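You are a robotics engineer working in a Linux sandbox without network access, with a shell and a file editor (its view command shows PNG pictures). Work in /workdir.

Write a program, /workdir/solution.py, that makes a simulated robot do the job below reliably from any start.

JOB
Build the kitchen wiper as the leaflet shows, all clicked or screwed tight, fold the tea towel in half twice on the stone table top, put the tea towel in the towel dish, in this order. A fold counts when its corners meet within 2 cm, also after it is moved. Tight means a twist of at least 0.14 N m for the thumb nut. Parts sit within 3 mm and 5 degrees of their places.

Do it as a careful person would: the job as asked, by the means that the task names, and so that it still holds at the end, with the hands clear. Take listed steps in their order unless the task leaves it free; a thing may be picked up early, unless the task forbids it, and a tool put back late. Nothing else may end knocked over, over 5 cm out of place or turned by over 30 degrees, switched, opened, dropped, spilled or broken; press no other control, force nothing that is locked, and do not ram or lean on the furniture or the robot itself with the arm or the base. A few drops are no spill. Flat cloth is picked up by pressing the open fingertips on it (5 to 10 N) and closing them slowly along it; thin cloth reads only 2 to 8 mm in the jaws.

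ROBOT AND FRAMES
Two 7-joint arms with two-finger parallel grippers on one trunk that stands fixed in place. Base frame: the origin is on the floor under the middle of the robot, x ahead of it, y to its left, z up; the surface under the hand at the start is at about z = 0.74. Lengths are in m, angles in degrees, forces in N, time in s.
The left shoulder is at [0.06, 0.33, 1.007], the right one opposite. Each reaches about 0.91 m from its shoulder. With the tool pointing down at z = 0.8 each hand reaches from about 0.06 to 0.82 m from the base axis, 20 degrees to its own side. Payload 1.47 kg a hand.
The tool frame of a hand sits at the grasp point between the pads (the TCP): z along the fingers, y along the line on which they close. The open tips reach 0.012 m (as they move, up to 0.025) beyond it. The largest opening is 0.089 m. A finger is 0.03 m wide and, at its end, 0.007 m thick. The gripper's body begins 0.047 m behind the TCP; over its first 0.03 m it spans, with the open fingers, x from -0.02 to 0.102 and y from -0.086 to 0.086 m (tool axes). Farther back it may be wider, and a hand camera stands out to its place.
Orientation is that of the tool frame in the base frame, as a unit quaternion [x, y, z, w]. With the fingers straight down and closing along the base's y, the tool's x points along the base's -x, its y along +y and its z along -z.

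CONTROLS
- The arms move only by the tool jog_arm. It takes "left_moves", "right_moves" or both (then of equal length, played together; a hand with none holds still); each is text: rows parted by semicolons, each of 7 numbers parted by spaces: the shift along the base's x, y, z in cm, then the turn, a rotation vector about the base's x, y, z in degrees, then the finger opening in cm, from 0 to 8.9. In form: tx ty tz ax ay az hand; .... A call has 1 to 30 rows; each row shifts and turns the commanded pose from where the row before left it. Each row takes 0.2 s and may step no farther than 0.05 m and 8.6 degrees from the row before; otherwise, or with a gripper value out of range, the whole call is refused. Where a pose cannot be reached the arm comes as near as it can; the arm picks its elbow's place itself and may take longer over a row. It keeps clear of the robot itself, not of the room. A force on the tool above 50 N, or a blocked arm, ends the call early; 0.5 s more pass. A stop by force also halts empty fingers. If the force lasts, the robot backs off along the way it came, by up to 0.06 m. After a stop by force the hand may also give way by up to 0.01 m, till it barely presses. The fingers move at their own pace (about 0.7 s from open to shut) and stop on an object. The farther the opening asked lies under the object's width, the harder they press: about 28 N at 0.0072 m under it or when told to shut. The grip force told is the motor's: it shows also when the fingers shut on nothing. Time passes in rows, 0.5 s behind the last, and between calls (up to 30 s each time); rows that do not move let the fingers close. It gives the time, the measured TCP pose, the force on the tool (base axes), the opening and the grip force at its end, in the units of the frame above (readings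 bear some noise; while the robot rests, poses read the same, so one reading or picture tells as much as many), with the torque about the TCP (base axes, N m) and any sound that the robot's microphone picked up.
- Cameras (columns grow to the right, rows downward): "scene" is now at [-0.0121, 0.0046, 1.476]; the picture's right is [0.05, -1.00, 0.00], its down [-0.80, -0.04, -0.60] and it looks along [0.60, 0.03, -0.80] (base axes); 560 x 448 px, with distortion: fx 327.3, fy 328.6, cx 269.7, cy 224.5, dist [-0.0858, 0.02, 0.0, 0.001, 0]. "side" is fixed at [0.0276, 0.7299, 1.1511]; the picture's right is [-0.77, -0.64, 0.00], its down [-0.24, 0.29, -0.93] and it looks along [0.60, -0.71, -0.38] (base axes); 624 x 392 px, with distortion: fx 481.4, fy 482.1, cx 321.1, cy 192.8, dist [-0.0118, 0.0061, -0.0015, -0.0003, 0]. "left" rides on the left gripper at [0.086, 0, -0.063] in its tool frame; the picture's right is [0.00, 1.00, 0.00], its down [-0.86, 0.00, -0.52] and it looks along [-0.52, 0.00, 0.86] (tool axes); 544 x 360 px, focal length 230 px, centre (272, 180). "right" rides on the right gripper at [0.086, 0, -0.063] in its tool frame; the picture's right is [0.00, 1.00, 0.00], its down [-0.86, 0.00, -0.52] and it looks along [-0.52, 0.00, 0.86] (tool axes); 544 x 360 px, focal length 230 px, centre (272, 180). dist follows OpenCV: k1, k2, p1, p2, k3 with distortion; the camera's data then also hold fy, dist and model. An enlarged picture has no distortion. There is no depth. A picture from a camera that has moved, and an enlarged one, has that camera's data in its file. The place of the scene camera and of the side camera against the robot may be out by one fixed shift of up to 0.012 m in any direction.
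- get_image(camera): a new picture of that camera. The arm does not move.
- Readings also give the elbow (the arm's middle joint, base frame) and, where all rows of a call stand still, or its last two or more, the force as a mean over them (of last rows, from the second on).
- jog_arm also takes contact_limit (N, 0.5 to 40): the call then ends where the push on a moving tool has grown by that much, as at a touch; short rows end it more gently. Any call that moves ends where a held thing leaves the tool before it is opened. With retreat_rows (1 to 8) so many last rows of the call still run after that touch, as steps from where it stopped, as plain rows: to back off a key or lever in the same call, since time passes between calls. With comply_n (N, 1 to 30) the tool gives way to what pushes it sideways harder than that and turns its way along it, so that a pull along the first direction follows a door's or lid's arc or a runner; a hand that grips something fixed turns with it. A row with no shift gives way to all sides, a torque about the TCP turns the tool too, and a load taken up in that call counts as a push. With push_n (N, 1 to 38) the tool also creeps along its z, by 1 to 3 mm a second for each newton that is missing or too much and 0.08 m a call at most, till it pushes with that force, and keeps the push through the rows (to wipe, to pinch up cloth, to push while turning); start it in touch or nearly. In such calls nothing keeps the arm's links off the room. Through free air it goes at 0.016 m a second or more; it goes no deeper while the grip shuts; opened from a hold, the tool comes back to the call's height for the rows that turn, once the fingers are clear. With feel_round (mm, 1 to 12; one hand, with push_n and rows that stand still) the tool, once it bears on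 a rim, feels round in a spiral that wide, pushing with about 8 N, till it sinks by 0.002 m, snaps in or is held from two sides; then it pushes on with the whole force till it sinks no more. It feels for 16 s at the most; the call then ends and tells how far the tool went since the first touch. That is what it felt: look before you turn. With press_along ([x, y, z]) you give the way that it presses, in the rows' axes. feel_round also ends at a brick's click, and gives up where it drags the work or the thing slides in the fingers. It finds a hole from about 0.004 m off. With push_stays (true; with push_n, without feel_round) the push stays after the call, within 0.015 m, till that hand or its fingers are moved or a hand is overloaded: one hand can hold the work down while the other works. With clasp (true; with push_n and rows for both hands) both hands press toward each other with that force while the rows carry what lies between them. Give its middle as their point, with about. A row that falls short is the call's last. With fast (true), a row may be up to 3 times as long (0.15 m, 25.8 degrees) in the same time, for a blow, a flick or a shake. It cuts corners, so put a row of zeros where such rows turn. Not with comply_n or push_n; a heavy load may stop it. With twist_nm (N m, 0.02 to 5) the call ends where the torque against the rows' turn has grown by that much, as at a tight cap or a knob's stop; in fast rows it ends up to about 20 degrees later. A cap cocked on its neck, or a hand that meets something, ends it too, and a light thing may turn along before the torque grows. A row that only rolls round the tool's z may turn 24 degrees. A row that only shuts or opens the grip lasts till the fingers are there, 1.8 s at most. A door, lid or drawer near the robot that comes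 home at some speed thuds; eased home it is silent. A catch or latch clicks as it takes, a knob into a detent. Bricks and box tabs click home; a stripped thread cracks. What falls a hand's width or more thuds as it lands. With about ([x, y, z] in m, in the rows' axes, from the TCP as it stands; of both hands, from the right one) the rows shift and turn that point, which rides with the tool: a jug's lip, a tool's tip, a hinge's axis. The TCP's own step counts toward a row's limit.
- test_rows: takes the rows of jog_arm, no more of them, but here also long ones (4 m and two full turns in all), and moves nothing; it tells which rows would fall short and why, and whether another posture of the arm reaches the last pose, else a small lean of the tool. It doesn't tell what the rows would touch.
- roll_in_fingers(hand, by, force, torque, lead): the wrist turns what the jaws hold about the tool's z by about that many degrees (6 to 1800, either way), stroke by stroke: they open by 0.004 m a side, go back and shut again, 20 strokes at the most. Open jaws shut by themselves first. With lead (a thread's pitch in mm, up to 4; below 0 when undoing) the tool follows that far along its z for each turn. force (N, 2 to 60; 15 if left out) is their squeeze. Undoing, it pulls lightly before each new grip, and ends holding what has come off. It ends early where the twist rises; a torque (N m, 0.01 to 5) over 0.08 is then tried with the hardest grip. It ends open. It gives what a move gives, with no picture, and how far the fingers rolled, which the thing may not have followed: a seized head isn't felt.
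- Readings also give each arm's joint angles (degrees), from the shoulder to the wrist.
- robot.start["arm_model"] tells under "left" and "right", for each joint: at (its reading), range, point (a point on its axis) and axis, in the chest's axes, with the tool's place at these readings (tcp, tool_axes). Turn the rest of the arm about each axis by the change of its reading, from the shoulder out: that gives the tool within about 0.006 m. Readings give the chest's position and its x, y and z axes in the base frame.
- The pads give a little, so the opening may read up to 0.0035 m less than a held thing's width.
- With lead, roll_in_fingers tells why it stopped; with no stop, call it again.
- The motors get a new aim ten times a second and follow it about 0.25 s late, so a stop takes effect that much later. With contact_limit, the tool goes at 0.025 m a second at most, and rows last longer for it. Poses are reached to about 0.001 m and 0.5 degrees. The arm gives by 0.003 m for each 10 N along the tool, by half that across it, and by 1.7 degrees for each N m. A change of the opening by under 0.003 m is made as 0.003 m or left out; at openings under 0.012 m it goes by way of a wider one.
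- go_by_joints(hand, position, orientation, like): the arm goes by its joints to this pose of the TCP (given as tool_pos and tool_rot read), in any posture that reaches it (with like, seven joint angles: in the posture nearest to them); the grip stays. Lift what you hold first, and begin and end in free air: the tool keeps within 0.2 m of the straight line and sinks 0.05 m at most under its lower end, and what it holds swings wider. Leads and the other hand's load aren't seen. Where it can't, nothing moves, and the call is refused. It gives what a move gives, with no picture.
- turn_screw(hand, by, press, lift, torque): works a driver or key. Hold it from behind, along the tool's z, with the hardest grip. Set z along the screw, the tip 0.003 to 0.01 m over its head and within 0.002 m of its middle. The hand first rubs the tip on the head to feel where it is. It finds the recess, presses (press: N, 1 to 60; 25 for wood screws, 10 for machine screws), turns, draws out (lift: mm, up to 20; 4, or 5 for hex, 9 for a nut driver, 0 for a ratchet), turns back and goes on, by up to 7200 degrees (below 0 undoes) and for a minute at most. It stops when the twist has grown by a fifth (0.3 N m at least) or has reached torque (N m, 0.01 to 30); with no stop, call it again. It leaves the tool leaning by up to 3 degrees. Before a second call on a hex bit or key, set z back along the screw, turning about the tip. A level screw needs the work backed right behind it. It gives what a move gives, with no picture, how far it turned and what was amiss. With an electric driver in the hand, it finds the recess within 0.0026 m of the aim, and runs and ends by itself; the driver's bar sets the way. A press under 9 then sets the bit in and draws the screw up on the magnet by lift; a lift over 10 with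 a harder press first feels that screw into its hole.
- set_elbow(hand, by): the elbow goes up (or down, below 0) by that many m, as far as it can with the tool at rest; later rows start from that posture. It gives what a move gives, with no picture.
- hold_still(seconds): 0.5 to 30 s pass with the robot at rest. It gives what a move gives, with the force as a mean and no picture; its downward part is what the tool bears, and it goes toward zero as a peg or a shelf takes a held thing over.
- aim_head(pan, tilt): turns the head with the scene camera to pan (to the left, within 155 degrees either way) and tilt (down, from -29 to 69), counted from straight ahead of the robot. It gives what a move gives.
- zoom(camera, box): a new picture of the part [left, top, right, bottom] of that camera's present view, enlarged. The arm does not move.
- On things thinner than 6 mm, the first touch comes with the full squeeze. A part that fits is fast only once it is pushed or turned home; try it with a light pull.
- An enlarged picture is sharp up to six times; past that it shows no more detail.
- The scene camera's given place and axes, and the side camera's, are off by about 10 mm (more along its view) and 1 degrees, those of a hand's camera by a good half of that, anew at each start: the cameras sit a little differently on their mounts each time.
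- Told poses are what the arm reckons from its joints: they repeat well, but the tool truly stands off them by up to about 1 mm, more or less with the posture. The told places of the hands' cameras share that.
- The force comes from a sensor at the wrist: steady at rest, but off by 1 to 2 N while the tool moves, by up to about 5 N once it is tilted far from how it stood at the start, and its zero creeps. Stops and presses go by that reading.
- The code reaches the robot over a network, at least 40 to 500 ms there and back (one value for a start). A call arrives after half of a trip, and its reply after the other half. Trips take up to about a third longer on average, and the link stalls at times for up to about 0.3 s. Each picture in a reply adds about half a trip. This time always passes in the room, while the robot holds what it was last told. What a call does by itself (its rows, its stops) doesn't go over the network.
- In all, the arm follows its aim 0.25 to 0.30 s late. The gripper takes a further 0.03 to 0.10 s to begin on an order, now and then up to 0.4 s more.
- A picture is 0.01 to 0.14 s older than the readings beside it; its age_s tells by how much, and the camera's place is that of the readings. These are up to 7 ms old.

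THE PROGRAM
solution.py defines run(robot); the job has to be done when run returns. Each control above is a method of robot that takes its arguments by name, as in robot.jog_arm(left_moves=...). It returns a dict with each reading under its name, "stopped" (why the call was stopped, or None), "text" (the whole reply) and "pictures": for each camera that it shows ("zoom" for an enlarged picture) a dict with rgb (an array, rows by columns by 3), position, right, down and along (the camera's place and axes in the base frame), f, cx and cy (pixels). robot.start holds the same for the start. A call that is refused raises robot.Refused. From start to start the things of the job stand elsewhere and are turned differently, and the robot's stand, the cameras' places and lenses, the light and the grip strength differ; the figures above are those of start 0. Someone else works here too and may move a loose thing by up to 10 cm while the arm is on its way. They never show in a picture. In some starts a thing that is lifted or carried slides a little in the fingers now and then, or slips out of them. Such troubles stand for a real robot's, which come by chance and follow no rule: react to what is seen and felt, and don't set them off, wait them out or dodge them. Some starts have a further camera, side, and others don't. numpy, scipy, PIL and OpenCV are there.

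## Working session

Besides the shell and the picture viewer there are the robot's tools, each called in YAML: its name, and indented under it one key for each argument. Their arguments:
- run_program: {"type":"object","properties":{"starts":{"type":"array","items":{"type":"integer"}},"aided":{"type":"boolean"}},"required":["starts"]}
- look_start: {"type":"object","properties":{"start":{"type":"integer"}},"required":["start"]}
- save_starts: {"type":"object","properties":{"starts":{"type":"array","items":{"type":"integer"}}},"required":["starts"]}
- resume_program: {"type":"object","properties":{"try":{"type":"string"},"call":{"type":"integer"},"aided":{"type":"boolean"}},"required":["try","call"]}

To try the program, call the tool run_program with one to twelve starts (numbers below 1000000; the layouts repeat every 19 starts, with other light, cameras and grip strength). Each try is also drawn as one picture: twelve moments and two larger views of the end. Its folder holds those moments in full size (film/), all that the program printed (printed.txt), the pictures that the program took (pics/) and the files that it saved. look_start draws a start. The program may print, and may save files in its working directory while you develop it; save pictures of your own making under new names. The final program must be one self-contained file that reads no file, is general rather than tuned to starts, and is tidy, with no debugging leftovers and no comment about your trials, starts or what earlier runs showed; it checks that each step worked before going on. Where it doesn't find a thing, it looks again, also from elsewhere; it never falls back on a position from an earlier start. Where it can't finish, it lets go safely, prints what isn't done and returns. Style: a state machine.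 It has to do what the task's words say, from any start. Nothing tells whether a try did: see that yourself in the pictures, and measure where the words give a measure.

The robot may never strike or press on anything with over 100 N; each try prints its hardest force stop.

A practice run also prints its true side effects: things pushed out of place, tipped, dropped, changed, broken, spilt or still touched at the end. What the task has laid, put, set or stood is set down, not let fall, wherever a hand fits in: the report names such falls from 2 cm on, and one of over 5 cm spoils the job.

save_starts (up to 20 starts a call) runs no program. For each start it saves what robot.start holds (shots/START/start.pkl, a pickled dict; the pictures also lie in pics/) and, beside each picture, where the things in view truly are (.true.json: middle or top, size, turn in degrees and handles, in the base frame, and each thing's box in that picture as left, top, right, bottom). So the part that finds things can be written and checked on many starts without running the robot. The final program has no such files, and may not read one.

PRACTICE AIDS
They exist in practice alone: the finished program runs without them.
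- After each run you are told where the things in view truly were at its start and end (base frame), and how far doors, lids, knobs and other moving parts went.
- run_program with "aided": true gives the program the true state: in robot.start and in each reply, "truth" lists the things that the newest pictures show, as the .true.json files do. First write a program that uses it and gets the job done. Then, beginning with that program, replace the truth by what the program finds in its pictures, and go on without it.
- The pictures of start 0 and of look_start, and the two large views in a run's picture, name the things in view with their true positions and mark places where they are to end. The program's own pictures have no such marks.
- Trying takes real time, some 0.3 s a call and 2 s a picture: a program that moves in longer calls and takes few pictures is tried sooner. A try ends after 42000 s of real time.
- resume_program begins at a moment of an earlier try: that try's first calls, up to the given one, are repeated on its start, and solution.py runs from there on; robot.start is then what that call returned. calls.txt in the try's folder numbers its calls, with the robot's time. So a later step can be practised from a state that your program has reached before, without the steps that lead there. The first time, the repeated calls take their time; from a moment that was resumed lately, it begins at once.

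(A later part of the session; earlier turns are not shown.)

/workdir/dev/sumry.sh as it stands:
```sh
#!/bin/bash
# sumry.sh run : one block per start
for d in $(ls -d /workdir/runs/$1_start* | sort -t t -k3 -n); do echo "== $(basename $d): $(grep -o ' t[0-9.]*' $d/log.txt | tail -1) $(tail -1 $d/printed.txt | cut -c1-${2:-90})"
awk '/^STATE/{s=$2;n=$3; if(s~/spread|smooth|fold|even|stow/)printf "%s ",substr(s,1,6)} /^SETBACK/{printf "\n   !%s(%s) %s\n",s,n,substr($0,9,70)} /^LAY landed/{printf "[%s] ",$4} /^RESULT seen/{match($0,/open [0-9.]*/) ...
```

```bash
cd /workdir/dev; ./sumry.sh 063 | cut -c1-400; ls ../runs/063_start1 | grep -c png; for s in 0 1 2 3 4 7 8 13 14 15 17 18; do echo -n "$s: "; grep CHECKPOINT ../runs/063_start$s/log.txt | grep -e find_dish -e look_at_towel | head -2 | awk '{printf "%s(%s) ", $2,$3}'; echo; done
```

```text
== 063_start0:  t The wiper is built, and the folded tea towel lies in its dish.
.35 spread .56 spread .94 smooth .98 smooth fold_l .50 fold_c [10] .26 stow_t [13] .26 
== 063_start1:  t Not done: the first fold, the second fold, putting the tea towel in its dish.
   !fit_part(10) the grip pad does not sit well in the fingers
.40 spread .51 spread .52 spread .50 spread .50 spread .72 spread .66 spread .70 spread .97 smooth .97 spread .99 smooth .99 smooth .99 smooth .99 spread .99 smooth .99 spread .99 spread .93 smooth .93 smooth .93 smooth .93 smooth .93 smooth .93 smooth .93 smooth 
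   !smooth_towel(12) the towel has been moved
.93 smooth .93 smooth .93 smooth .93 smooth .93 smooth .93 smooth .93 smooth .93 smooth .93 smooth .93 smooth .93 smooth .93 smooth .93 smooth .93 smooth .93 smooth .93 smooth .93 
== 063_start2:  t Not done: the first fold, the second fold, putting the tea towel in its dish.
   !take_part(5) the fingers met something on their way to the black button
.39 spread .66 spread .56 spread 
   !spread_towel(12) the left hand did not pinch up the towel
.59 spread .53 spread .53 spread .82 spread .88 smooth .89 smooth .89 smooth .88 smooth .88 smooth .88 smooth .87 smooth .87 smooth .87 smooth .88 smooth .87 smooth .88 smooth .88 smooth .88 smooth .88 smooth .88 smooth .87 smooth .87 smooth .88 smooth .87 smooth .87 smooth .88 smooth .87 smooth .88 smooth .88 smooth .87 smooth .88 smooth .88 smooth .88 smooth .88 smooth .88 smooth .87 smooth fold
   !look_at_towel(12) the right hand did not get where it was sent
.49 spread .60 
== 063_start3:  t Not done: the first fold, the second fold, putting the tea towel in its dish.
.36 spread .93 spread 
   !spread_towel(12) the left hand did not pinch up the towel
.92 spread .91 spread .46 spread .34 spread 
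   !spread_towel(12) the right hand lost the towel
   !find_dish(12) the right hand did not get away from the table
.27 spread .39 spread 
   !spread_towel(12) the fingers met something on their way to the towel
.39 spread 
   !spread_towel(12) the fingers met something on their way to the towel
.39 spread .48 spread .47 spread 
   !spread_towel(12) the fingers met something on their way to the towel
.48 spread 
   !spread_towel(12) the left hand lost the towel
.23 spread 
   !spread_towel(12) the towel has been moved
.23 spread .34 spread 
   !spread_towel(12) the towel did not get where it was carried
   !find_dish(12) the right hand did not get where it was sent
.43 spread .39 spread .47 spread .40 spread 
   !spread_towel(12) the towel has been moved
.41 spread 
   !spread_towel(12) the towel has been moved
.41 spread 
   !spread_towel(12) the towel has been moved
.41 spread 
   !spread_towel(12) the towel has been moved
.41 spread 
   !spread_towel(12) the towel has been moved
.41 spread 
   !spread_towel(12) the towel has been moved
   !look_at_towel(12) the right hand did not get where it was sent
.41 spread 
   !spread_towel(12) the towel has been moved
.41 spread .43 spread .38 spread .38 spread .36 spread .50 spread .29 spread .34 spread .39 spread .40 spread .34 spread .49 spread .57 spread .43 spread .35 
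== 063_start4:  t Not done: the first fold, the second fold, putting the tea towel in its dish.
.36 spread .39 spread .50 spread .50 spread .53 spread 
   !spread_towel(12) the towel did not get where it was carried
   !find_dish(12) the right hand did not get where it was sent
.60 spread .98 spread 
   !spread_towel(12) the left hand did not pinch up the towel
.92 spread .82 spread .77 spread .71 spread .77 spread 
   !spread_towel(12) the left hand lost the towel
.95 spread .33 spread .24 spread .31 spread 
   !spread_towel(12) the right hand did not pinch up the towel
.32 spread 
   !spread_towel(12) the right hand did not pinch up the towel
.32 spread 
   !spread_towel(12) the right hand did not pinch up the towel
.32 spread 
   !spread_towel(12) the right hand did not pinch up the towel
.32 spread .34 spread .29 spread .29 spread 
   !spread_towel(12) the fingers met something on their way to the towel
.29 spread 
   !spread_towel(12) the fingers met something on their way to the towel
.30 spread .34 spread .33 spread .35 spread .39 spread .49 spread 
   !spread_towel(12) the left hand did not pinch up the towel
.47 spread .40 spread .44 spread .48 spread .47 spread .50 spread .44 spread .75 spread .61 spread .85 spread .91 
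== 063_start7:  t The wiper is built, and the folded tea towel lies in its dish.
   !check_part(11) the hanging eyelet is not in its place
.39 spread .71 spread .66 spread .61 spread .58 spread 
   !spread_towel(12) the left hand did not pinch up the towel
.63 spread .63 spread 
   !spread_towel(12) the left hand did not pinch up the towel
.66 spread 
   !spread_towel(12) the left hand did not pinch up the towel
.67 spread 
   !spread_towel(12) the left hand did not pinch up the towel
.72 spread 
   !spread_towel(12) the right hand did not pinch up the towel
.78 spread .77 spread .98 smooth .98 smooth fold_l .50 fold_c [8] .24 stow_t [7] .23 
== 063_start8:  t The wiper is built, and the folded tea towel lies in its dish.
.40 spread .50 spread .44 spread .83 spread .98 spread .98 smooth .98 smooth .99 smooth fold_l spread 
   !spread_towel(12) the left hand did not pinch up the towel
.98 smooth .99 smooth fold_l spread .99 smooth .99 smooth fold_l .50 fold_c [12] .25 stow_t [16] .26 
== 063_start13:  t Not done: the first fold, the second fold, putting the tea towel in its dish.
.39 spread .33 spread .34 spread .33 spread .40 spread .44 spread .42 spread .45 spread .42 spread .47 spread .27 spread .19 spread .33 spread .33 spread .33 spread .35 spread .34 spread .35 spread .33 spread .42 spread .49 spread .76 spread 
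   !spread_towel(12) the towel has been moved
.76 spread 
   !spread_towel(12) the towel has been moved
.76 spread 
   !spread_towel(12) the towel has been moved
.76 spread 
   !spread_towel(12) the towel has been moved
.76 spread 
   !spread_towel(12) the towel has been moved
.76 spread 
   !spread_towel(12) the towel has been moved
.76 spread 
   !spread_towel(12) the towel has been moved
.76 spread .97 spread 
   !spread_towel(12) the right hand did not pinch up the towel
.94 smooth .96 smooth .96 smooth .96 smooth .97 smooth .98 spread .95 spread .97 spread .89 spread .82 spread .97 
== 063_start14:  t Not done: the first fold, the second fold, putting the tea towel in its dish.
.40 spread .47 spread .40 spread .37 spread .36 spread .36 spread .35 spread .36 spread .98 spread .34 spread .43 spread .32 spread .31 spread .43 spread 
   !spread_towel(12) the left hand lost the towel
.31 spread 
   !spread_towel(12) the left hand did not pinch up the towel
   !look_at_towel(12) the tea towel was not found
   !look_at_towel(12) the tea towel was not found
   !look_at_towel(12) the tea towel was not found
   !look_at_towel(12) the tea towel was not found
   !look_at_towel(12) the tea towel was not found
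   !look_at_towel(12) the tea towel was not found
== 063_start15:  t The wiper is built, and the folded tea towel lies in its dish.
.42 spread .56 spread .98 smooth .99 smooth fold_l .50 fold_c [8] .26 stow_t [17] .25 
== 063_start17:  t Not done: the first fold, the second fold, putting the tea towel in its dish.
.36 spread .56 spread .49 spread .49 spread .44 spread .46 spread .96 smooth .98 smooth fold_l spread 
   !spread_towel(12) the left hand did not pinch up the towel
   !find_dish(12) the left hand did not get away from the table
.92 spread .93 spread .93 spread 
   !spread_towel(12) the left hand did not get where it was sent
.93 spread .93 spread .91 spread .94 spread 
   !look_at_towel(12) the right hand did not get away from the table
   !find_dish(12) the right hand did not get away from the table
   !find_dish(12) the right hand did not get where it was sent
   !find_dish(12) the right hand did not get away from the table
   !find_dish(12) the right hand did not get where it was sent
   !find_dish(12) the right hand did not get away from the table
   !find_dish(12) the right hand did not get where it was sent
== 063_start18:  t The wiper is built, and the folded tea towel lies in its dish.
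.40 spread .40 spread .32 spread .37 spread .66 spread .99 smooth fold_l .50 fold_c [8] .25 stow_t [12] .26 
116
0: 523(find_dish) 532(look_at_towel) 
1: 534(find_dish) 543(look_at_towel) 
2: 469(find_dish) 479(look_at_towel) 
3: 476(find_dish) 485(look_at_towel) 
4: 495(find_dish) 504(look_at_towel) 
7: 552(find_dish) 561(look_at_towel) 
8: 481(find_dish) 490(look_at_towel) 
13: 474(find_dish) 483(look_at_towel) 
14: 486(find_dish) 495(look_at_towel) 
15: 478(find_dish) 487(look_at_towel) 
17: 504(find_dish) 513(look_at_towel) 
18: 471(find_dish) 480(look_at_towel) 
```

```bash
cd /workdir/dev; cat p5_hands.py; sed -n 1,213p p4_bench.py
```

```text
# ---------------------------------------------------------------- picking up and putting down

TRAVEL_Z = 0.83
HOVER = 0.045
SQUEEZE, JAW_PLAY = 0.008, 0.013
PARKING = {"left": tool_frame([0.36, 0.42, 1.05], 100), "right": tool_frame([0.36, -0.45, 1.05], 100)}
NEAREST, SPARE_REACH = 0.21, 0.008


def hand_blocks(opening):
    """Boxes that hold the whole hand with its camera, in the tool frame."""
    half, tip = opening / 2 / MM, tip_length(opening) / MM
    blocks = [block((-20, 102), (-45, 45), (-77, -47)), block((-42, 110), (-55, 55), (-250, -77))]
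    for side, (thickness, top, bottom) in itertools.product(
            (-1, 1), ((7.5, tip - 22, tip), (15, tip - 45, tip - 22), (32, -77, tip - 45))):
        blocks.append(block((-15, 15), (side * half, side * (half + thickness)), (top, bottom)))
    return blocks


def hand_gaps(tool, opening, points):
    """How far the points that are near the hand lie from it."""
    near = points[np.hypot(*(points - tool.pos)[:, :2].T) < 0.25]
    return np.append(gaps_to_boxes(tool.local(near), hand_blocks(opening)), 0.1)


def can_take(arm, tool, spare=SPARE_REACH):
    return (arm.spare_reach(tool) > spare and distance(tool.world([0, 0, -HAND]), arm.shoulder) > NEAREST
            and distance(tool.pos, arm.shoulder) > 0.75 * NEAREST)


def grips(arm, kind):
    return -min(4, kind.grip_width / 2) < arm.width / MM - kind.grip_width < 2


@dataclass
class Grasp:
    """A way to grip a part: the hand, its pose, and the part's frame as seen from the tool."""

    part: Part
    arm: Arm
    tool: Frame
    held: Frame
    opening: float
    cost: float
    fits: bool = False

    def tool_for(self, frame):
        return frame @ self.held.inverse()

    @property
    def frame(self):
        """Where the held part is now."""
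        return self.arm.pose @ self.held


def grasp_pose(part, yaw, lean, along):
    """The tool's pose with its lowest edge just over the table and the part between the pads."""
    kind = part.kind
    point = part.middle + along * MM * heading(yaw)
    tool = tool_frame(np.zeros(3), yaw, lean_towards(yaw + 180, lean))
    corner = tool.world([-0.015, 0, tip_length(kind.grip_width * MM)])
    place = at_height(point, part.frame.pos[2] + kind.grip_floor * MM) + 0.015 * (1 - lean / 45) * heading(yaw)
    return tool.shifted(place - corner)


class Hands:
    """Moves the hands over the table, and parts with them."""

    def __init__(self, body, bench):
        self.body, self.bench = body, bench
        self.eyes = {arm: Eye(arm) for arm in body.arms}
        self.load = None

    def waypoints(self, arm, goal, height):
        start = Frame(at_height(arm.aim.pos, max(height, arm.aim.pos[2])), arm.aim.axes)
        end = Frame(at_height(goal.pos, max(height, goal.pos[2])), goal.axes)
        leaflet = self.bench.leaflet
        poses = [arm.aim, start, *(map(leaflet.kept_away, (start, end)) if leaflet else ()), end, goal]
        return [pose for before, pose in zip(poses, poses[1:-1])
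                if np.linalg.norm(pose.pos - before.pos) > 2 * MM] + [goal]

    def park(self, arm):
        parking = PARKING[arm.side]
        if np.linalg.norm(arm.aim.pos - parking.pos) > 0.02:
            if arm.move(*self.waypoints(arm, parking, 0.9))["stopped"] or arm.pose.pos[2] < 0.88:
                raise Setback(f"the {arm.side} hand did not get away from the table")
            if arm.is_contorted or not arm.has_arrived():
                arm.take_posture(parking)

    def tour(self, arm, lookouts):
        """Pictures of the table from each of these poses."""
        if arm.is_contorted:
            self.park(self.body.other(arm))
            self.park(arm)
        views = []
        for lookout in lookouts:
            self.go(arm, lookout, WIDE_OPEN)
            views += self.eyes[arm].look_round()
        return views

    def go(self, arm, goal, opening=None, alone=True):
        """Travel with an empty hand, above everything on the table."""
        if alone:
            self.park(self.body.other(arm))
        first, *others = self.waypoints(arm, goal, TRAVEL_Z)
        if others and arm.aim.pos[2] < TRAVEL_Z - 0.025:
            arm.reach(first)
            arm.reach(*others, opening=opening)
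        else:
            arm.reach(first, *others, opening=opening)

    def grasps(self, part, arm, awkward=False):
        """The grasps that the arm can reach without touching anything else, best first.

        An awkward grasp may lean, take the part off its middle or brush the towel.
        """
        kind, obstacles, found = part.kind, self.bench.obstacles(part, towel=not awkward), []
        obstacles = obstacles[np.hypot(*(obstacles - part.middle)[:, :2].T) < (0.25 if awkward else 0.15)]
        yaws = range(0, 360, 10) if kind.is_round else [part.frame.yaw + kind.grip_yaw + turn for turn in (0, 180)]
        ways = [(lean, along) for lean in range(0, 61, 5) for along in kind.grip_offsets
                if lean == 0 or along == 0 or kind.grip_offsets is ALONG_BAR] if awkward else [(0, 0)]
        for yaw, (lean, along) in itertools.product(yaws, ways):
            tool = grasp_pose(part, yaw, lean, along)
            if not (can_take(arm, tool) and can_take(arm, tool.raised(HOVER), 0.0)):
                continue
            for play in (JAW_PLAY, JAW_PLAY / 2):
                opening = kind.grip_width * MM + play
                gap = hand_gaps(tool, opening, obstacles).min()
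                if gap > 2 * MM:
                    frame = Frame.level(part.frame.pos, yaw) if kind.is_round else part.frame
                    brushed = np.sum(hand_gaps(tool, opening, self.bench.towel) < 2 * MM)
                    cost = (max(0, 8 - gap / MM) + (JAW_PLAY - play) / MM + lean / 3 + abs(along) / 10
                            + brushed / 3 + abs(arm.roll(tool) - 180) / 90)
                    found.append(Grasp(part, arm, tool, tool.inverse() @ frame, opening, cost))
        return sorted(found, key=lambda grasp: grasp.cost)

    def look_at(self, arm, part, shape, blinds=()):
        """Measure a part anew from where the hand is, searching round it if it has been moved."""
        blinds = [*blinds, *self.bench.blinds]
        for _ in range(2):
            view = self.eyes[arm].look(part.frame.world(shape.points), 0.012)
            frame = follow_shape(shape, part.frame, view, ON_TABLE, blinds)
            part.frame = frame or self.search(arm, part, blinds)
            if frame:
                break

    def search(self, arm, part, blinds):
        """The frame of the part of that kind nearest to where it was, other than those known elsewhere."""
        span = 0.14 if part.kind.is_round else 0.3
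        found = [new for view in self.eyes[arm].look_round()
                 for new in find_parts(view, [part.kind], part.middle - span, part.middle + span, blinds)
                 if new.merit > (0.6 if part is self.bench.work else 0.8)
                 and not any(other.covers(new.middle) for other in self.bench.things if other is not part)]
        if not found:
            raise Lost(f"the {part.kind.name} is no longer where it was")
        new = min(found, key=lambda new: distance(new.middle, part.middle))
        if part.kind.reversible and abs(wrap(new.frame.yaw - part.frame.yaw)) > 90:
            return new.frame @ Frame.level([0, 0, 0], 180)
        return new.frame

    def pick(self, part, choose):
        """Look at the part from just above, grip it and check the grip; `choose` gives the grasp."""
        grasp = choose(part)
        for _ in range(4):
            self.go(grasp.arm, grasp.tool.raised(HOVER), grasp.opening)
            self.look_at(grasp.arm, part, part.kind.shape)
            before, grasp = grasp, choose(part)
            if grasp.arm is before.arm and np.linalg.norm(grasp.tool.pos - before.tool.pos) < 0.008 \
                    and np.linalg.norm(rotation_vector(grasp.tool.axes @ before.tool.axes.T)) < 25:
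                break
        else:
            raise Lost(f"the {part.kind.name} does not stay where it is")
        arm = grasp.arm
        arm.reach(grasp.tool.raised(HOVER - 0.008), opening=grasp.opening)
        if arm.lower(grasp.tool, 5) > 2 * MM:
            raise Lost(f"the fingers met something on their way to the {part.kind.name}")
        arm.stay(opening=max(0.0, part.kind.grip_width * MM - SQUEEZE))
        if not grips(arm, part.kind):
            raise Lost(f"the fingers missed the {part.kind.name}")
        part.frame = grasp.tool @ grasp.held
        x, _, z = arm.pose.local(part.frame.pos)
        grasp.held = Frame(np.array([x, grasp.held.pos[1], z]), grasp.held.axes)
        self.load = grasp
        self.move_load(arm.poses_between(arm.aim, arm.aim.raised(0.008), 0.005))
        if not part.kind.is_round:
            self.measure_hold()

    def move_load(self, poses):
        grasp = self.load
        stopped = self.body.play({grasp.arm: poses})["stopped"]
        if not grips(grasp.arm, grasp.part.kind):
            grasp.part.frame = Frame.level(at_height(grasp.frame.pos, TABLE_Z), grasp.frame.yaw)
            raise Lost(f"the {grasp.part.kind.name} slipped out of the fingers")
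        if stopped or not grasp.arm.has_arrived():
            raise Setback(f"the {grasp.part.kind.name} did not get where it was carried")

    def measure_hold(self):
        """Measure how the held part sits between the fingers; it may have slid.

        A round part looks the same whether it has slid down or sideways, so it is gripped anew then.
        """
        grasp = self.load
        kind = grasp.part.kind
        view = self.eyes[grasp.arm].look(grasp.frame.world(kind.close_shape.points), 0.008)
        freedom = (2, 2, 0, 0, 0, 0) if kind.is_round else (2, 2, 0.7, 1, 1, 1)
        frame = follow_shape(kind.close_shape, grasp.frame, view, freedom, least_merit=0.45)
        if frame is None or (kind.is_round and distance(frame.pos, grasp.frame.pos) > 2 * MM):
            raise Setback(f"the {kind.name} does not sit well in the fingers")
        grasp.held = grasp.arm.pose.inverse() @ frame

    def carry(self, frame):
        """Carry the held part to this frame, only just above whatever lies under its way."""
        grasp = self.load
        arm, kind, goal = grasp.arm, grasp.part.kind, grasp.tool_for(frame)
        obstacles = self.bench.obstacles(grasp.part, sheet=False)
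        tree = spatial.cKDTree(obstacles[:, :2])
        fingertips = block((-15, 15), (-kind.grip_width / 2 - 8, kind.grip_width / 2 + 8), (24,))
        load = np.vstack([grasp.held.world(kind.tops[::7]), fingertips])
        floor = arm.aim.pos[2] - ((arm.aim @ grasp.held).pos[2] - TABLE_Z)
        poses = [arm.aim] + arm.path(self.waypoints(arm, goal, 0.0), 0.02)
        tops = [obstacles[list(set().union(*tree.query_ball_point(pose.world(load)[:, :2], 0.014))), 2]
                .max(initial=TABLE_Z) for pose in poses]
        heights = np.array(tops) + floor - TABLE_Z + 0.008
        heights[0] = max(heights[0], arm.aim.pos[2])
        heights = ndimage.maximum_filter1d(heights, 3)
        poses = [Frame(at_height(pose.pos, z), pose.axes) for pose, z in zip(poses, heights)]
        poses = [arm.aim, poses[0], *poses, poses[-1], goal]
        self.move_load([row for a, b in zip(poses, poses[1:]) for row in arm.poses_between(a, b, 0.03)])

    def let_go(self):
        grasp, self.load = self.load, None
        grasp.arm.stay(opening=max(grasp.part.kind.grip_width * MM + JAW_PLAY / 2, 0.013))

    def put_down(self, frame):
        """Set the held part down on the table."""
        grasp = self.load
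        self.carry(frame.raised(0.01))
        grasp.arm.lower(grasp.tool_for(frame).raised(-0.5 * MM), 4)
        grasp.part.frame = frame
        self.let_go()
        grasp.arm.reach(grasp.arm.aim.raised(HOVER))

    def get_clear(self, arm):
        """Set down whatever is caught in the fingers, and rise from the table."""
        if arm.holds_something:
            arm.lower(Frame(at_height(arm.aim.pos, TABLE_Z + tip_length(arm.width)), arm.aim.axes), 4)
            arm.stay(opening=max(arm.width + JAW_PLAY / 2, 0.013))
        if arm.pose.pos[2] < TRAVEL_Z:
            arm.back_off(TRAVEL_Z - arm.pose.pos[2])


# ---------------------------------------------------------------- the table and its other things

TABLE_LOW, TABLE_HIGH = np.array([0.18, -0.80]), np.array([1.0, 0.72])
PARTS_LOW = np.array([0.18, -0.42])
LEAFLET_WIDTH, LEAFLET_HEIGHT = 0.42, 0.30


class Eye:
    """A hand camera, with what is known of its mount and of its colours."""

    def __init__(self, arm):
        self.arm, self.error, self.white = arm, NO_ERROR, None
        picture = arm.body.robot.start["pictures"][arm.side]
        self.size = np.array(np.shape(picture["rgb"])[1::-1], float)
        self.focal = float(picture["f"])

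    def take(self, box):
        reply = self.arm.body.call("zoom", camera=self.arm.side, box=[round(side) for side in box])
        return View(reply["pictures"]["zoom"], self.error, self.arm.width, self.white)

    def look(self, points, margin=0.01):
        """An enlarged picture of the points and of a margin round them."""
        camera = self.arm.pose @ NOMINAL_MOUNT @ self.error
        offsets = block((-1, 1), (-1, 1), (0,)) / MM * margin
        local = camera.local((np.asarray(points)[:, None] + offsets).reshape(-1, 3))
        pixels = np.clip(self.size / 2 + self.focal * local[:, :2] / np.maximum(local[:, 2:], 0.01), 0, self.size)
        half = self.size / 2 * max(0.17, *np.ptp(pixels, axis=0) / self.size)
        middle = np.clip((pixels.min(axis=0) + pixels.max(axis=0)) / 2, half, self.size - half)
        return self.take([*(middle - half), *(middle + half)])

    def look_round(self):
        """Three enlarged pictures that cover what the open fingers leave free."""
        boxes = ((0, 0, 0.55, 0.7), (0.45, 0, 1, 0.7), (0.22, 0.33, 0.78, 1))
        return [self.take(np.tile(self.size, 2) * box) for box in boxes]

    def corrected(self, views):
        return [View(view.picture, self.error, view.opening, self.white) for view in views]


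def raised_points(views):
    """Points in space, from the features that two views from different places share."""
    sift, points = cv2.SIFT_create(contrastThreshold=0.02), []
    features = [sift.detectAndCompute(np.clip(view.colour[..., 1] * 140, 0, 255).astype(np.uint8), None)
                for view in views]
    for (a, (keys_a, codes_a)), (b, (keys_b, codes_b)) in itertools.combinations(zip(views, features), 2):
        base = b.camera.pos - a.camera.pos
        if np.linalg.norm(base) < 0.05 or min(len(keys_a), len(keys_b)) < 2:
            continue
        for best, second in cv2.BFMatcher().knnMatch(codes_a, codes_b, 2):
            if best.distance < 0.8 * second.distance:
                ray_a, ray_b = a.rays(keys_a[best.queryIdx].pt), b.rays(keys_b[best.trainIdx].pt)
                depths = np.linalg.lstsq(np.c_[ray_a, -ray_b], base, rcond=None)[0]
                if depths.min() > 0.1 and np.linalg.norm(depths[0] * ray_a - depths[1] * ray_b - base) < 3 * MM:
                    points.append(a.camera.pos + depths[0] * ray_a)
    return np.reshape(points, (-1, 3))


@dataclass
class Leaflet:
    """The leaning sheet. Its frame lies on its lower edge, with x pointing away from the robot."""

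    foot: Frame
    slope: float

    @classmethod
    def find(cls, views):
        points = raised_points(views) - TABLE_Z * UP
        points = points[(points[:, 2] > 0.03) & (points[:, 2] < 0.4) & (abs(points[:, 0] - 0.8) < 0.4)]
        if len(points) < 30:
            raise Setback("the leaflet was not found")
        terms = np.c_[np.ones(len(points)), points[:, 1:]]
        plane = [np.median(points[:, 0]), 0, 0]
        for scale in (0.02, 0.004):
            plane = optimize.least_squares(lambda plane: terms @ plane - points[:, 0], plane,
                                           loss="cauchy", f_scale=scale).x
        y = np.median(points[abs(terms @ plane - points[:, 0]) < 4 * MM, 1])
        foot = Frame.level([plane[0] + plane[1] * y, y, TABLE_Z], -math.degrees(math.atan(plane[1])))
        return cls(foot, plane[2]).centred(views)

    def centred(self, views):
        """The same plane, with its middle between the edges where the sheet is brighter than the table."""
        step = 2 * MM
        across, up = np.meshgrid(np.arange(-0.36, 0.36, step), np.arange(0.006, 0.07, step))
        points = self.foot.world(np.stack([self.slope * up, across, up], axis=-1))
        rises = 0.0
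        for view in views:
            pixels = view.project(points).astype(np.float32)
            light = cv2.remap(view.colour.min(axis=2), pixels[..., 0], pixels[..., 1], cv2.INTER_LINEAR)
            light[~view.shows(pixels.reshape(-1, 2)).reshape(up.shape)] = np.nan
            light = np.clip(light, 0.9, 1.3)
            rises = rises + np.nansum(light[:, 4:] - light[:, :-4], axis=0)
        width = round(LEAFLET_WIDTH / step)
        middle = across[0, 2 + np.argmax(rises[:-width] - rises[width:])] + LEAFLET_WIDTH / 2
        return Leaflet(Frame(self.foot.world([0, middle, 0]), self.foot.axes), self.slope)

    def sheet(self, columns=2, rows=2):
        across, up = np.meshgrid(np.linspace(-0.52, 0.52, columns) * LEAFLET_WIDTH, np.linspace(0, LEAFLET_HEIGHT, rows))
        return self.foot.world(np.c_[self.slope * up.ravel(), across.ravel(), up.ravel()])

    def kept_away(self, pose, gap=0.16):
        """The pose, drawn back so far that the hand and its load can turn freely."""
        ahead, across, _ = self.foot.local(pose.pos)
        if abs(across) > LEAFLET_WIDTH / 2 + gap or ahead < -gap:
            return pose
        return pose.shifted(-(ahead + gap) * self.foot.axes[:, 0])


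def table_edge(views, low, high, axis, inwards):
    """Where between two corners all views show the floor giving way to the top, going along an axis."""
    step, rises, counts = 2 * MM, 0.0, 0.0
    for view in views:
        plan = Plan(view, low, high, TABLE_Z, step)
        light, seen = (np.moveaxis(layer, axis, 0) for layer in (plan.raw.sum(axis=2), plan.seen.astype(np.uint8)))
        light = np.log(ndimage.uniform_filter1d(light, 25, axis=1) + 0.3)
        seen = ndimage.minimum_filter(seen, (7, 25))[2:-2]
        rises = rises + (np.clip(inwards * (light[4:] - light[:-4]), -0.12, 0.12) * seen).sum(axis=1)
        counts = counts + seen.sum(axis=1)
    return low[axis] + step * (2 + int(np.argmax(rises / (counts + 200))))


def towel_mask(plan, dark_ground=np.False_):
    """The green of the towel, together with the pale stripes and the shadows in it."""
    green = cv2.medianBlur(plan.mask("green").astype(np.uint8), int(5 * MM / plan.step) | 1)
    green = np.any([np.zeros_like(green), *blobs(green, 0.00012 / plan.step ** 2)], axis=0)
    dull = plan.mask("dull") & ~dark_ground & (ndimage.distance_transform_edt(~green) < 0.025 / plan.step)
    cloth = cv2.morphologyEx((dull | green).astype(np.uint8), cv2.MORPH_CLOSE, disc(0.009 / plan.step))
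    return np.any([np.zeros_like(dull), *blobs(ndimage.binary_fill_holes(cloth), 0.001 / plan.step ** 2)], axis=0)


def carved(views, mask_of, levels, bench, step=4 * MM):
    """The points at these heights that lie within a thing's outline in nearly all views."""
    points = []
    for level in levels:
        plans = [Plan(view, (bench.front - 0.01, TABLE_LOW[1]), TABLE_HIGH, TABLE_Z + level, step, bench.blinds) for view in views]
        inside = np.sum([mask_of(plan) & plan.seen for plan in plans], axis=0)
        seen = np.sum([plan.seen for plan in plans], axis=0)
        solid = cv2.morphologyEx(((inside >= 2) & (inside >= 0.8 * seen)).astype(np.uint8), cv2.MORPH_OPEN, disc(1))
        patches = blobs(solid, 0.001 / step ** 2)
        if patches:
            points.append(plans[0].points(max(patches, key=np.sum)))
    return np.vstack([np.zeros((0, 3)), *points])


def dish_mask(plan):
    dark = cv2.morphologyEx((plan.mask("black") & ~towel_mask(plan, np.True_)).astype(np.uint8), cv2.MORPH_OPEN, disc(2))
    return ndimage.binary_fill_holes(cv2.morphologyEx(dark, cv2.MORPH_CLOSE, disc(0.02 / plan.step)))


def find_dish(views, bench):
    """The dish, where it stood before or else where the largest dark patch lies."""
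    guesses = [bench.dish.frame] if bench.dish else []
    points = carved(views, dish_mask, (0.02,), bench)[:, :2]
    if len(points) > 300:
        middle, sides, angle = cv2.minAreaRect((points / MM).astype(np.float32))
        guesses.append(Frame.level(at_height(np.array(middle) * MM, TABLE_Z), angle + 90 * (sides[0] < sides[1])))
    fits = [fit_shape(DISH.shape, guess, views, reach=0.02, blinds=bench.blinds) for guess in guesses]
    frame, merit = max(fits, key=lambda fit: fit[1], default=(None, 0.0))
    log("dish", [(f.pos, round(f.yaw), round(m, 2)) for f, m in fits])
    if merit < 0.45:
        raise Lost("the towel dish was not found")
    return Part(DISH, frame)


def merged(sightings, least_merit=0.8):
    """The parts that several views agree on, each where its closest views put it."""
    groups = []
    for part, pixel in sorted(sightings, key=lambda sighting: sighting[1] / sighting[0].merit ** 4):
        for group in groups:
            if group[0].kind is part.kind and distance(group[0].middle, part.middle) < 0.012:
                group.append(part)
                break
        else:
            groups.append([part])
    groups.sort(key=lambda group: (group[0].kind.is_round, -sum(part.merit - least_merit + 0.15 for part in group)))
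    parts = []
    for group in groups:
        part = group[0]
        wanted = sum(other.kind is part.kind for other in parts) < part.kind.count
        if wanted and max(other.merit for other in group) > least_merit and not any(other.covers(part.middle) for other in parts):
            parts.append(part)
    return parts


def gaps_to_boxes(points, boxes):
    """How far each point is from the nearest of the boxes, which are given by their corners."""
    return np.min([np.linalg.norm(np.maximum(np.maximum(box.min(axis=0) - points, points - box.max(axis=0)), 0), axis=1)
                   for box in boxes], axis=0)


class Bench:
    """What is known of the things on the table."""

    def __init__(self):
        self.parts = []
        self.work = None
        self.leaflet = self.dish = None
        self.front = self.left_end = None
        self.towel = np.zeros((0, 3))

    @property
    def things(self):
        return self.parts + ([self.work] if self.work else [])

    @property
    def blinds(self):
        return [self.leaflet.sheet()]

    def obstacles(self, *ignored, sheet=True, towel=True):
        """Points on the tops of everything that stands on the table."""
        return np.vstack([self.towel] * towel + [self.leaflet.sheet(60, 45)] * sheet
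                         + [part.tops for part in [*self.things, self.dish] if part and part not in ignored])
```

```bash
cd /workdir/dev; cat mont.py; ls ../runs/063_start1/*.png | head -20; python3 mont.py 4 0.9 $(for s in 0 1 2 3 4 7 8 13 14 15 17 18; do ls ../runs/063_start$s/s*_seen.png | head -1; done)
```

```text
import sys,glob
from PIL import Image, ImageDraw
def mont(files,out='/workdir/pics/m.png',cols=3,scale=1.0):
    ims=[Image.open(f).convert('RGB') for f in files]
    if scale!=1: ims=[i.resize((int(i.width*scale),int(i.height*scale)),Image.LANCZOS) for i in ims]
    w=max(i.width for i in ims); h=max(i.height for i in ims)
    W=Image.new('RGB',(w*min(cols,len(ims)),h*((len(ims)+cols-1)//cols)))
    d=ImageDraw.Draw(W)
    for j,im in enumerate(ims):
        W.paste(im,(w*(j%cols),h*(j//cols))); d.text((w*(j%cols)+3,h*(j//cols)+3),files[j].split('/')[-1],fill=(255,255,0))
    W.save(out)
if __name__=='__main__':
    mont(sys.argv[3:],cols=int(sys.argv[1]),scale=float(sys.argv[2]))
../runs/063_start1/film.png
../runs/063_start1/look106.png
../runs/063_start1/look107.png
../runs/063_start1/look109.png
../runs/063_start1/look115.png
../runs/063_start1/look116.png
../runs/063_start1/look132.png
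../runs/063_start1/look133.png
../runs/063_start1/look135.png
../runs/063_start1/look142.png
../runs/063_start1/look143.png
../runs/063_start1/look159.png
../runs/063_start1/look160.png
../runs/063_start1/look162.png
../runs/063_start1/look168.png
../runs/063_start1/look169.png
../runs/063_start1/look184.png
../runs/063_start1/look185.png
../runs/063_start1/look187.png
../runs/063_start1/look192.png
```

View /workdir/pics/m.png

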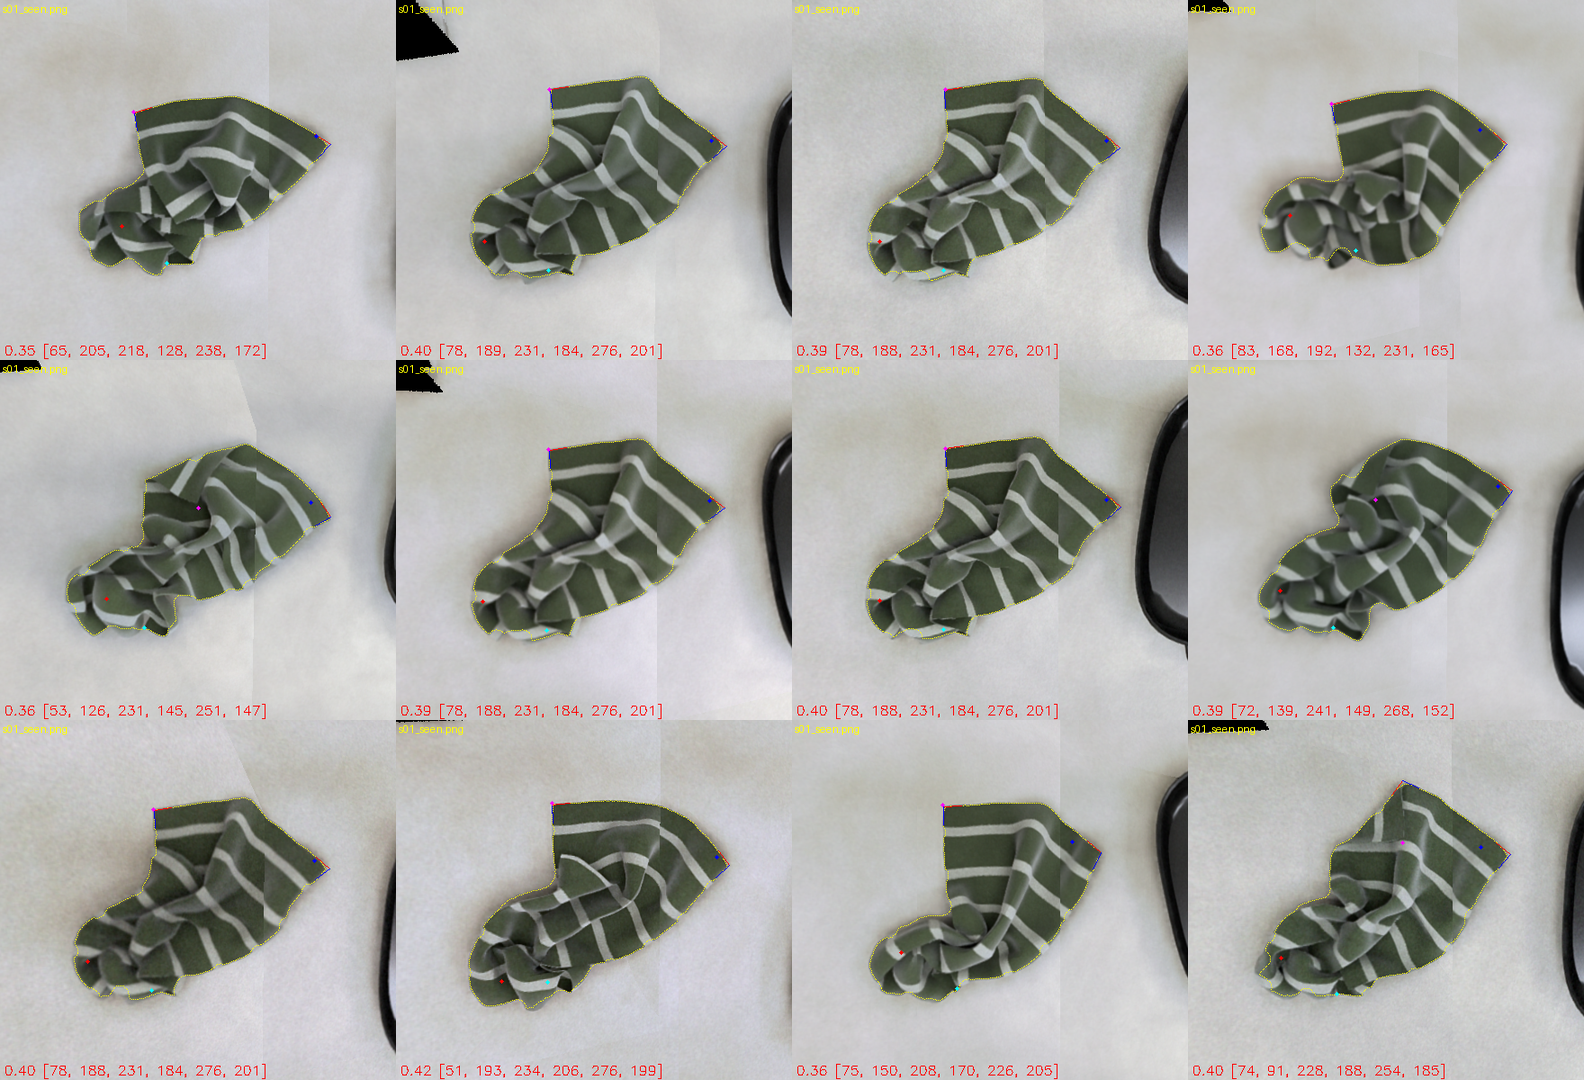

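```bash
cd /workdir/dev; python3 mont.py 5 0.75 $(ls ../runs/063_start2/s*_seen.png | head -8) $(ls ../runs/063_start3/s*_seen.png | head -5)  $(ls ../runs/063_start7/s*_seen.png | head -7); cat lib.py; awk '/STATE (find_dish|look_at_towel)/{f=1} f' ../runs/063_start2/log.txt | grep -e '^[A-Z ]' | grep -v CHECK | head -50 | cut -c1-170
```

```text
import glob,os,pickle,json,sys
_d=os.path.dirname(os.path.abspath(__file__))
for _f in sorted(glob.glob(_d+'/p[0-9]*.py')):
    exec(compile(open(_f).read(),_f,'exec'))
np.set_printoptions(precision=4,suppress=True,linewidth=170)
from PIL import Image
def overlay(view,items,scale=2):
    im=cv2.resize(np.clip(view.colour*140,0,255).astype(np.uint8),None,fx=scale,fy=scale,interpolation=cv2.INTER_CUBIC)
    for shape,frame,*bl in items:
        for p in view.outline(shape,frame,*bl)[3]:
            cv2.circle(im,tuple(np.round(((p+0.5)*scale-0.5)*8).astype(int).tolist()),6,(0,255,0),-1,cv2.LINE_AA,3)
    return im
def sheet(ims,cols=3,out='/workdir/pics/m.png',scale=1):
    if scale!=1: ims=[cv2.resize(i,None,fx=scale,fy=scale,interpolation=cv2.INTER_AREA) for i in ims]
    h=max(i.shape[0] for i in ims); w=max(i.shape[1] for i in ims)
    W=np.zeros((h*((len(ims)+cols-1)//cols),w*min(cols,len(ims)),3),np.uint8)
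    for j,i in enumerate(ims): W[h*(j//cols):h*(j//cols)+i.shape[0],w*(j%cols):w*(j%cols)+i.shape[1]]=i
    Image.fromarray(W).save(out)
def load_pic(path):
    p=json.load(open(path[:-4]+'.json')); p['rgb']=np.array(Image.open(path).convert('RGB')); return p
def true_things(s):
    th={}
    for f in sorted(glob.glob(f'/workdir/shots/{s%19}/pics/*.true.json')):
        for t in json.load(open(f))['things']: th[(t['name'],tuple(t.get('centre',t.get('top'))))]=t
    return list(th.values())
def true_frame(t):
    f=Frame.level(at_height(t['centre'],0.74),t['yaw'])
    o={'rubber strip':4,'wiper handle':-93.75}.get(t['name'],0)
    return Frame(f.world([0,o*MM,0]),f.axes)
log=print
def load_ck(path):
    table={'dish':DISH,**{'k%d'%i:k for i,k in enumerate(KINDS)},**{'w%d'%i:k for i,k in enumerate(WORK_KINDS) if i},**{'s%d'%i:k for i,k in enumerate(SEATS)},'robot':None}
    class U(pickle.Unpickler):
        def persistent_load(s,k): return table[k]
        def find_class(s,m,n): return globals()[n] if n in globals() and not m.startswith(('numpy','scipy','builtins','copyreg')) else super().find_class(m,n)
    return U(open('/workdir/runs/'+path,'rb')).load()
def draw(*a): pass
COUNT=[0]
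def shot(*a): pass
def seen(*a): pass
def gaps(*a): pass
STATE find_dish 12 
STATE look_at_towel 12 
RESULT seen [ 0.616 -0.206] open 0.39/0.41 merits [0.59, 0.86] edges 1 true [78, 188, 231, 184, 276, 201] top 49
STATE spread_towel 12 
  hover 0.006
STATE look_at_towel 12 
RESULT seen [ 0.63  -0.046] open 0.66/0.68 merits [0.92, 0.6] edges 1 true [79, 256, 298, 259, 296, 322] top 40
STATE spread_towel 12 
  hover 0.0
STATE look_at_towel 12 
RESULT seen [ 0.603 -0.047] open 0.56/0.59 merits [0.88, 0.89] edges 1 true [79, 245, 288, 198, 273, 270] top 40
STATE spread_towel 12 
  lay [ 0.685 -0.     0.747] -4 86 tried 0
  hover 0.019
  uneven 1.11 [1.0093 0.2924 0.8848]
  uneven 0.95 [1.1992 0.2742 0.4329]
  uneven 0.4 [2.2325 0.798  0.3289]
  uneven 1.06 [ 0.496  -0.9346  0.8483]
  uneven 0.72 [ 1.018  -0.6764  1.1243]
  uneven 0.51 [ 1.1622 -0.6102  0.9558]
  uneven -0.15 [ 1.2518 -0.663   0.6794]
SETBACK the left hand did not pinch up the towel
STATE recover 12 
   wiper [0.64  0.385 0.74 ] 0.0 0.0 []
STATE find_dish 12 
STATE look_at_towel 12 
RESULT seen [ 0.607 -0.043] open 0.59/0.61 merits [0.32, 0.84] edges 1 true [82, 232, 294, 218, 280, 289] top 40
STATE spread_towel 12 
  hover 0.005
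STATE look_at_towel 12 
RESULT seen [ 0.6   -0.051] open 0.53/0.56 merits [0.45, 0.82] edges 1 true [81, 251, 292, 162, 274, 239] top 40
STATE spread_towel 12 
  hover 0.012
STATE look_at_towel 12 
RESULT seen [ 0.599 -0.055] open 0.53/0.56 merits [0.82, 0.87] edges 1 true [80, 252, 276, 183, 269, 256] top 40
STATE spread_towel 12 
  lay [ 0.685 -0.     0.747] -6 84 tried 0
  hover 0.017
  uneven 0.44 [1.2681 0.7498 1.0363]
  uneven 0.1 [ 1.5983 -0.5618  0.6086]
  span 0.2178 0.2091
STATE look_at_towel 12 
RESULT seen [0.615 0.024] open 0.82/0.82 merits [0.88, 0.49, 0.78] edges 2 true [154, 224, 355, 213, 365, 300] top 21
STATE spread_towel 12 
  lay [ 0.55  -0.06   0.747] -96 -6 tried 250
  hover 0.001
  uneven -0.09 [ 0.4455 -1.2515  0.875 ]
  uneven 0.8 [0.1871 0.9443 1.4747]
  uneven -0.03 [0.5239 0.9053 1.5647]
  span 0.3087 0.3161
```

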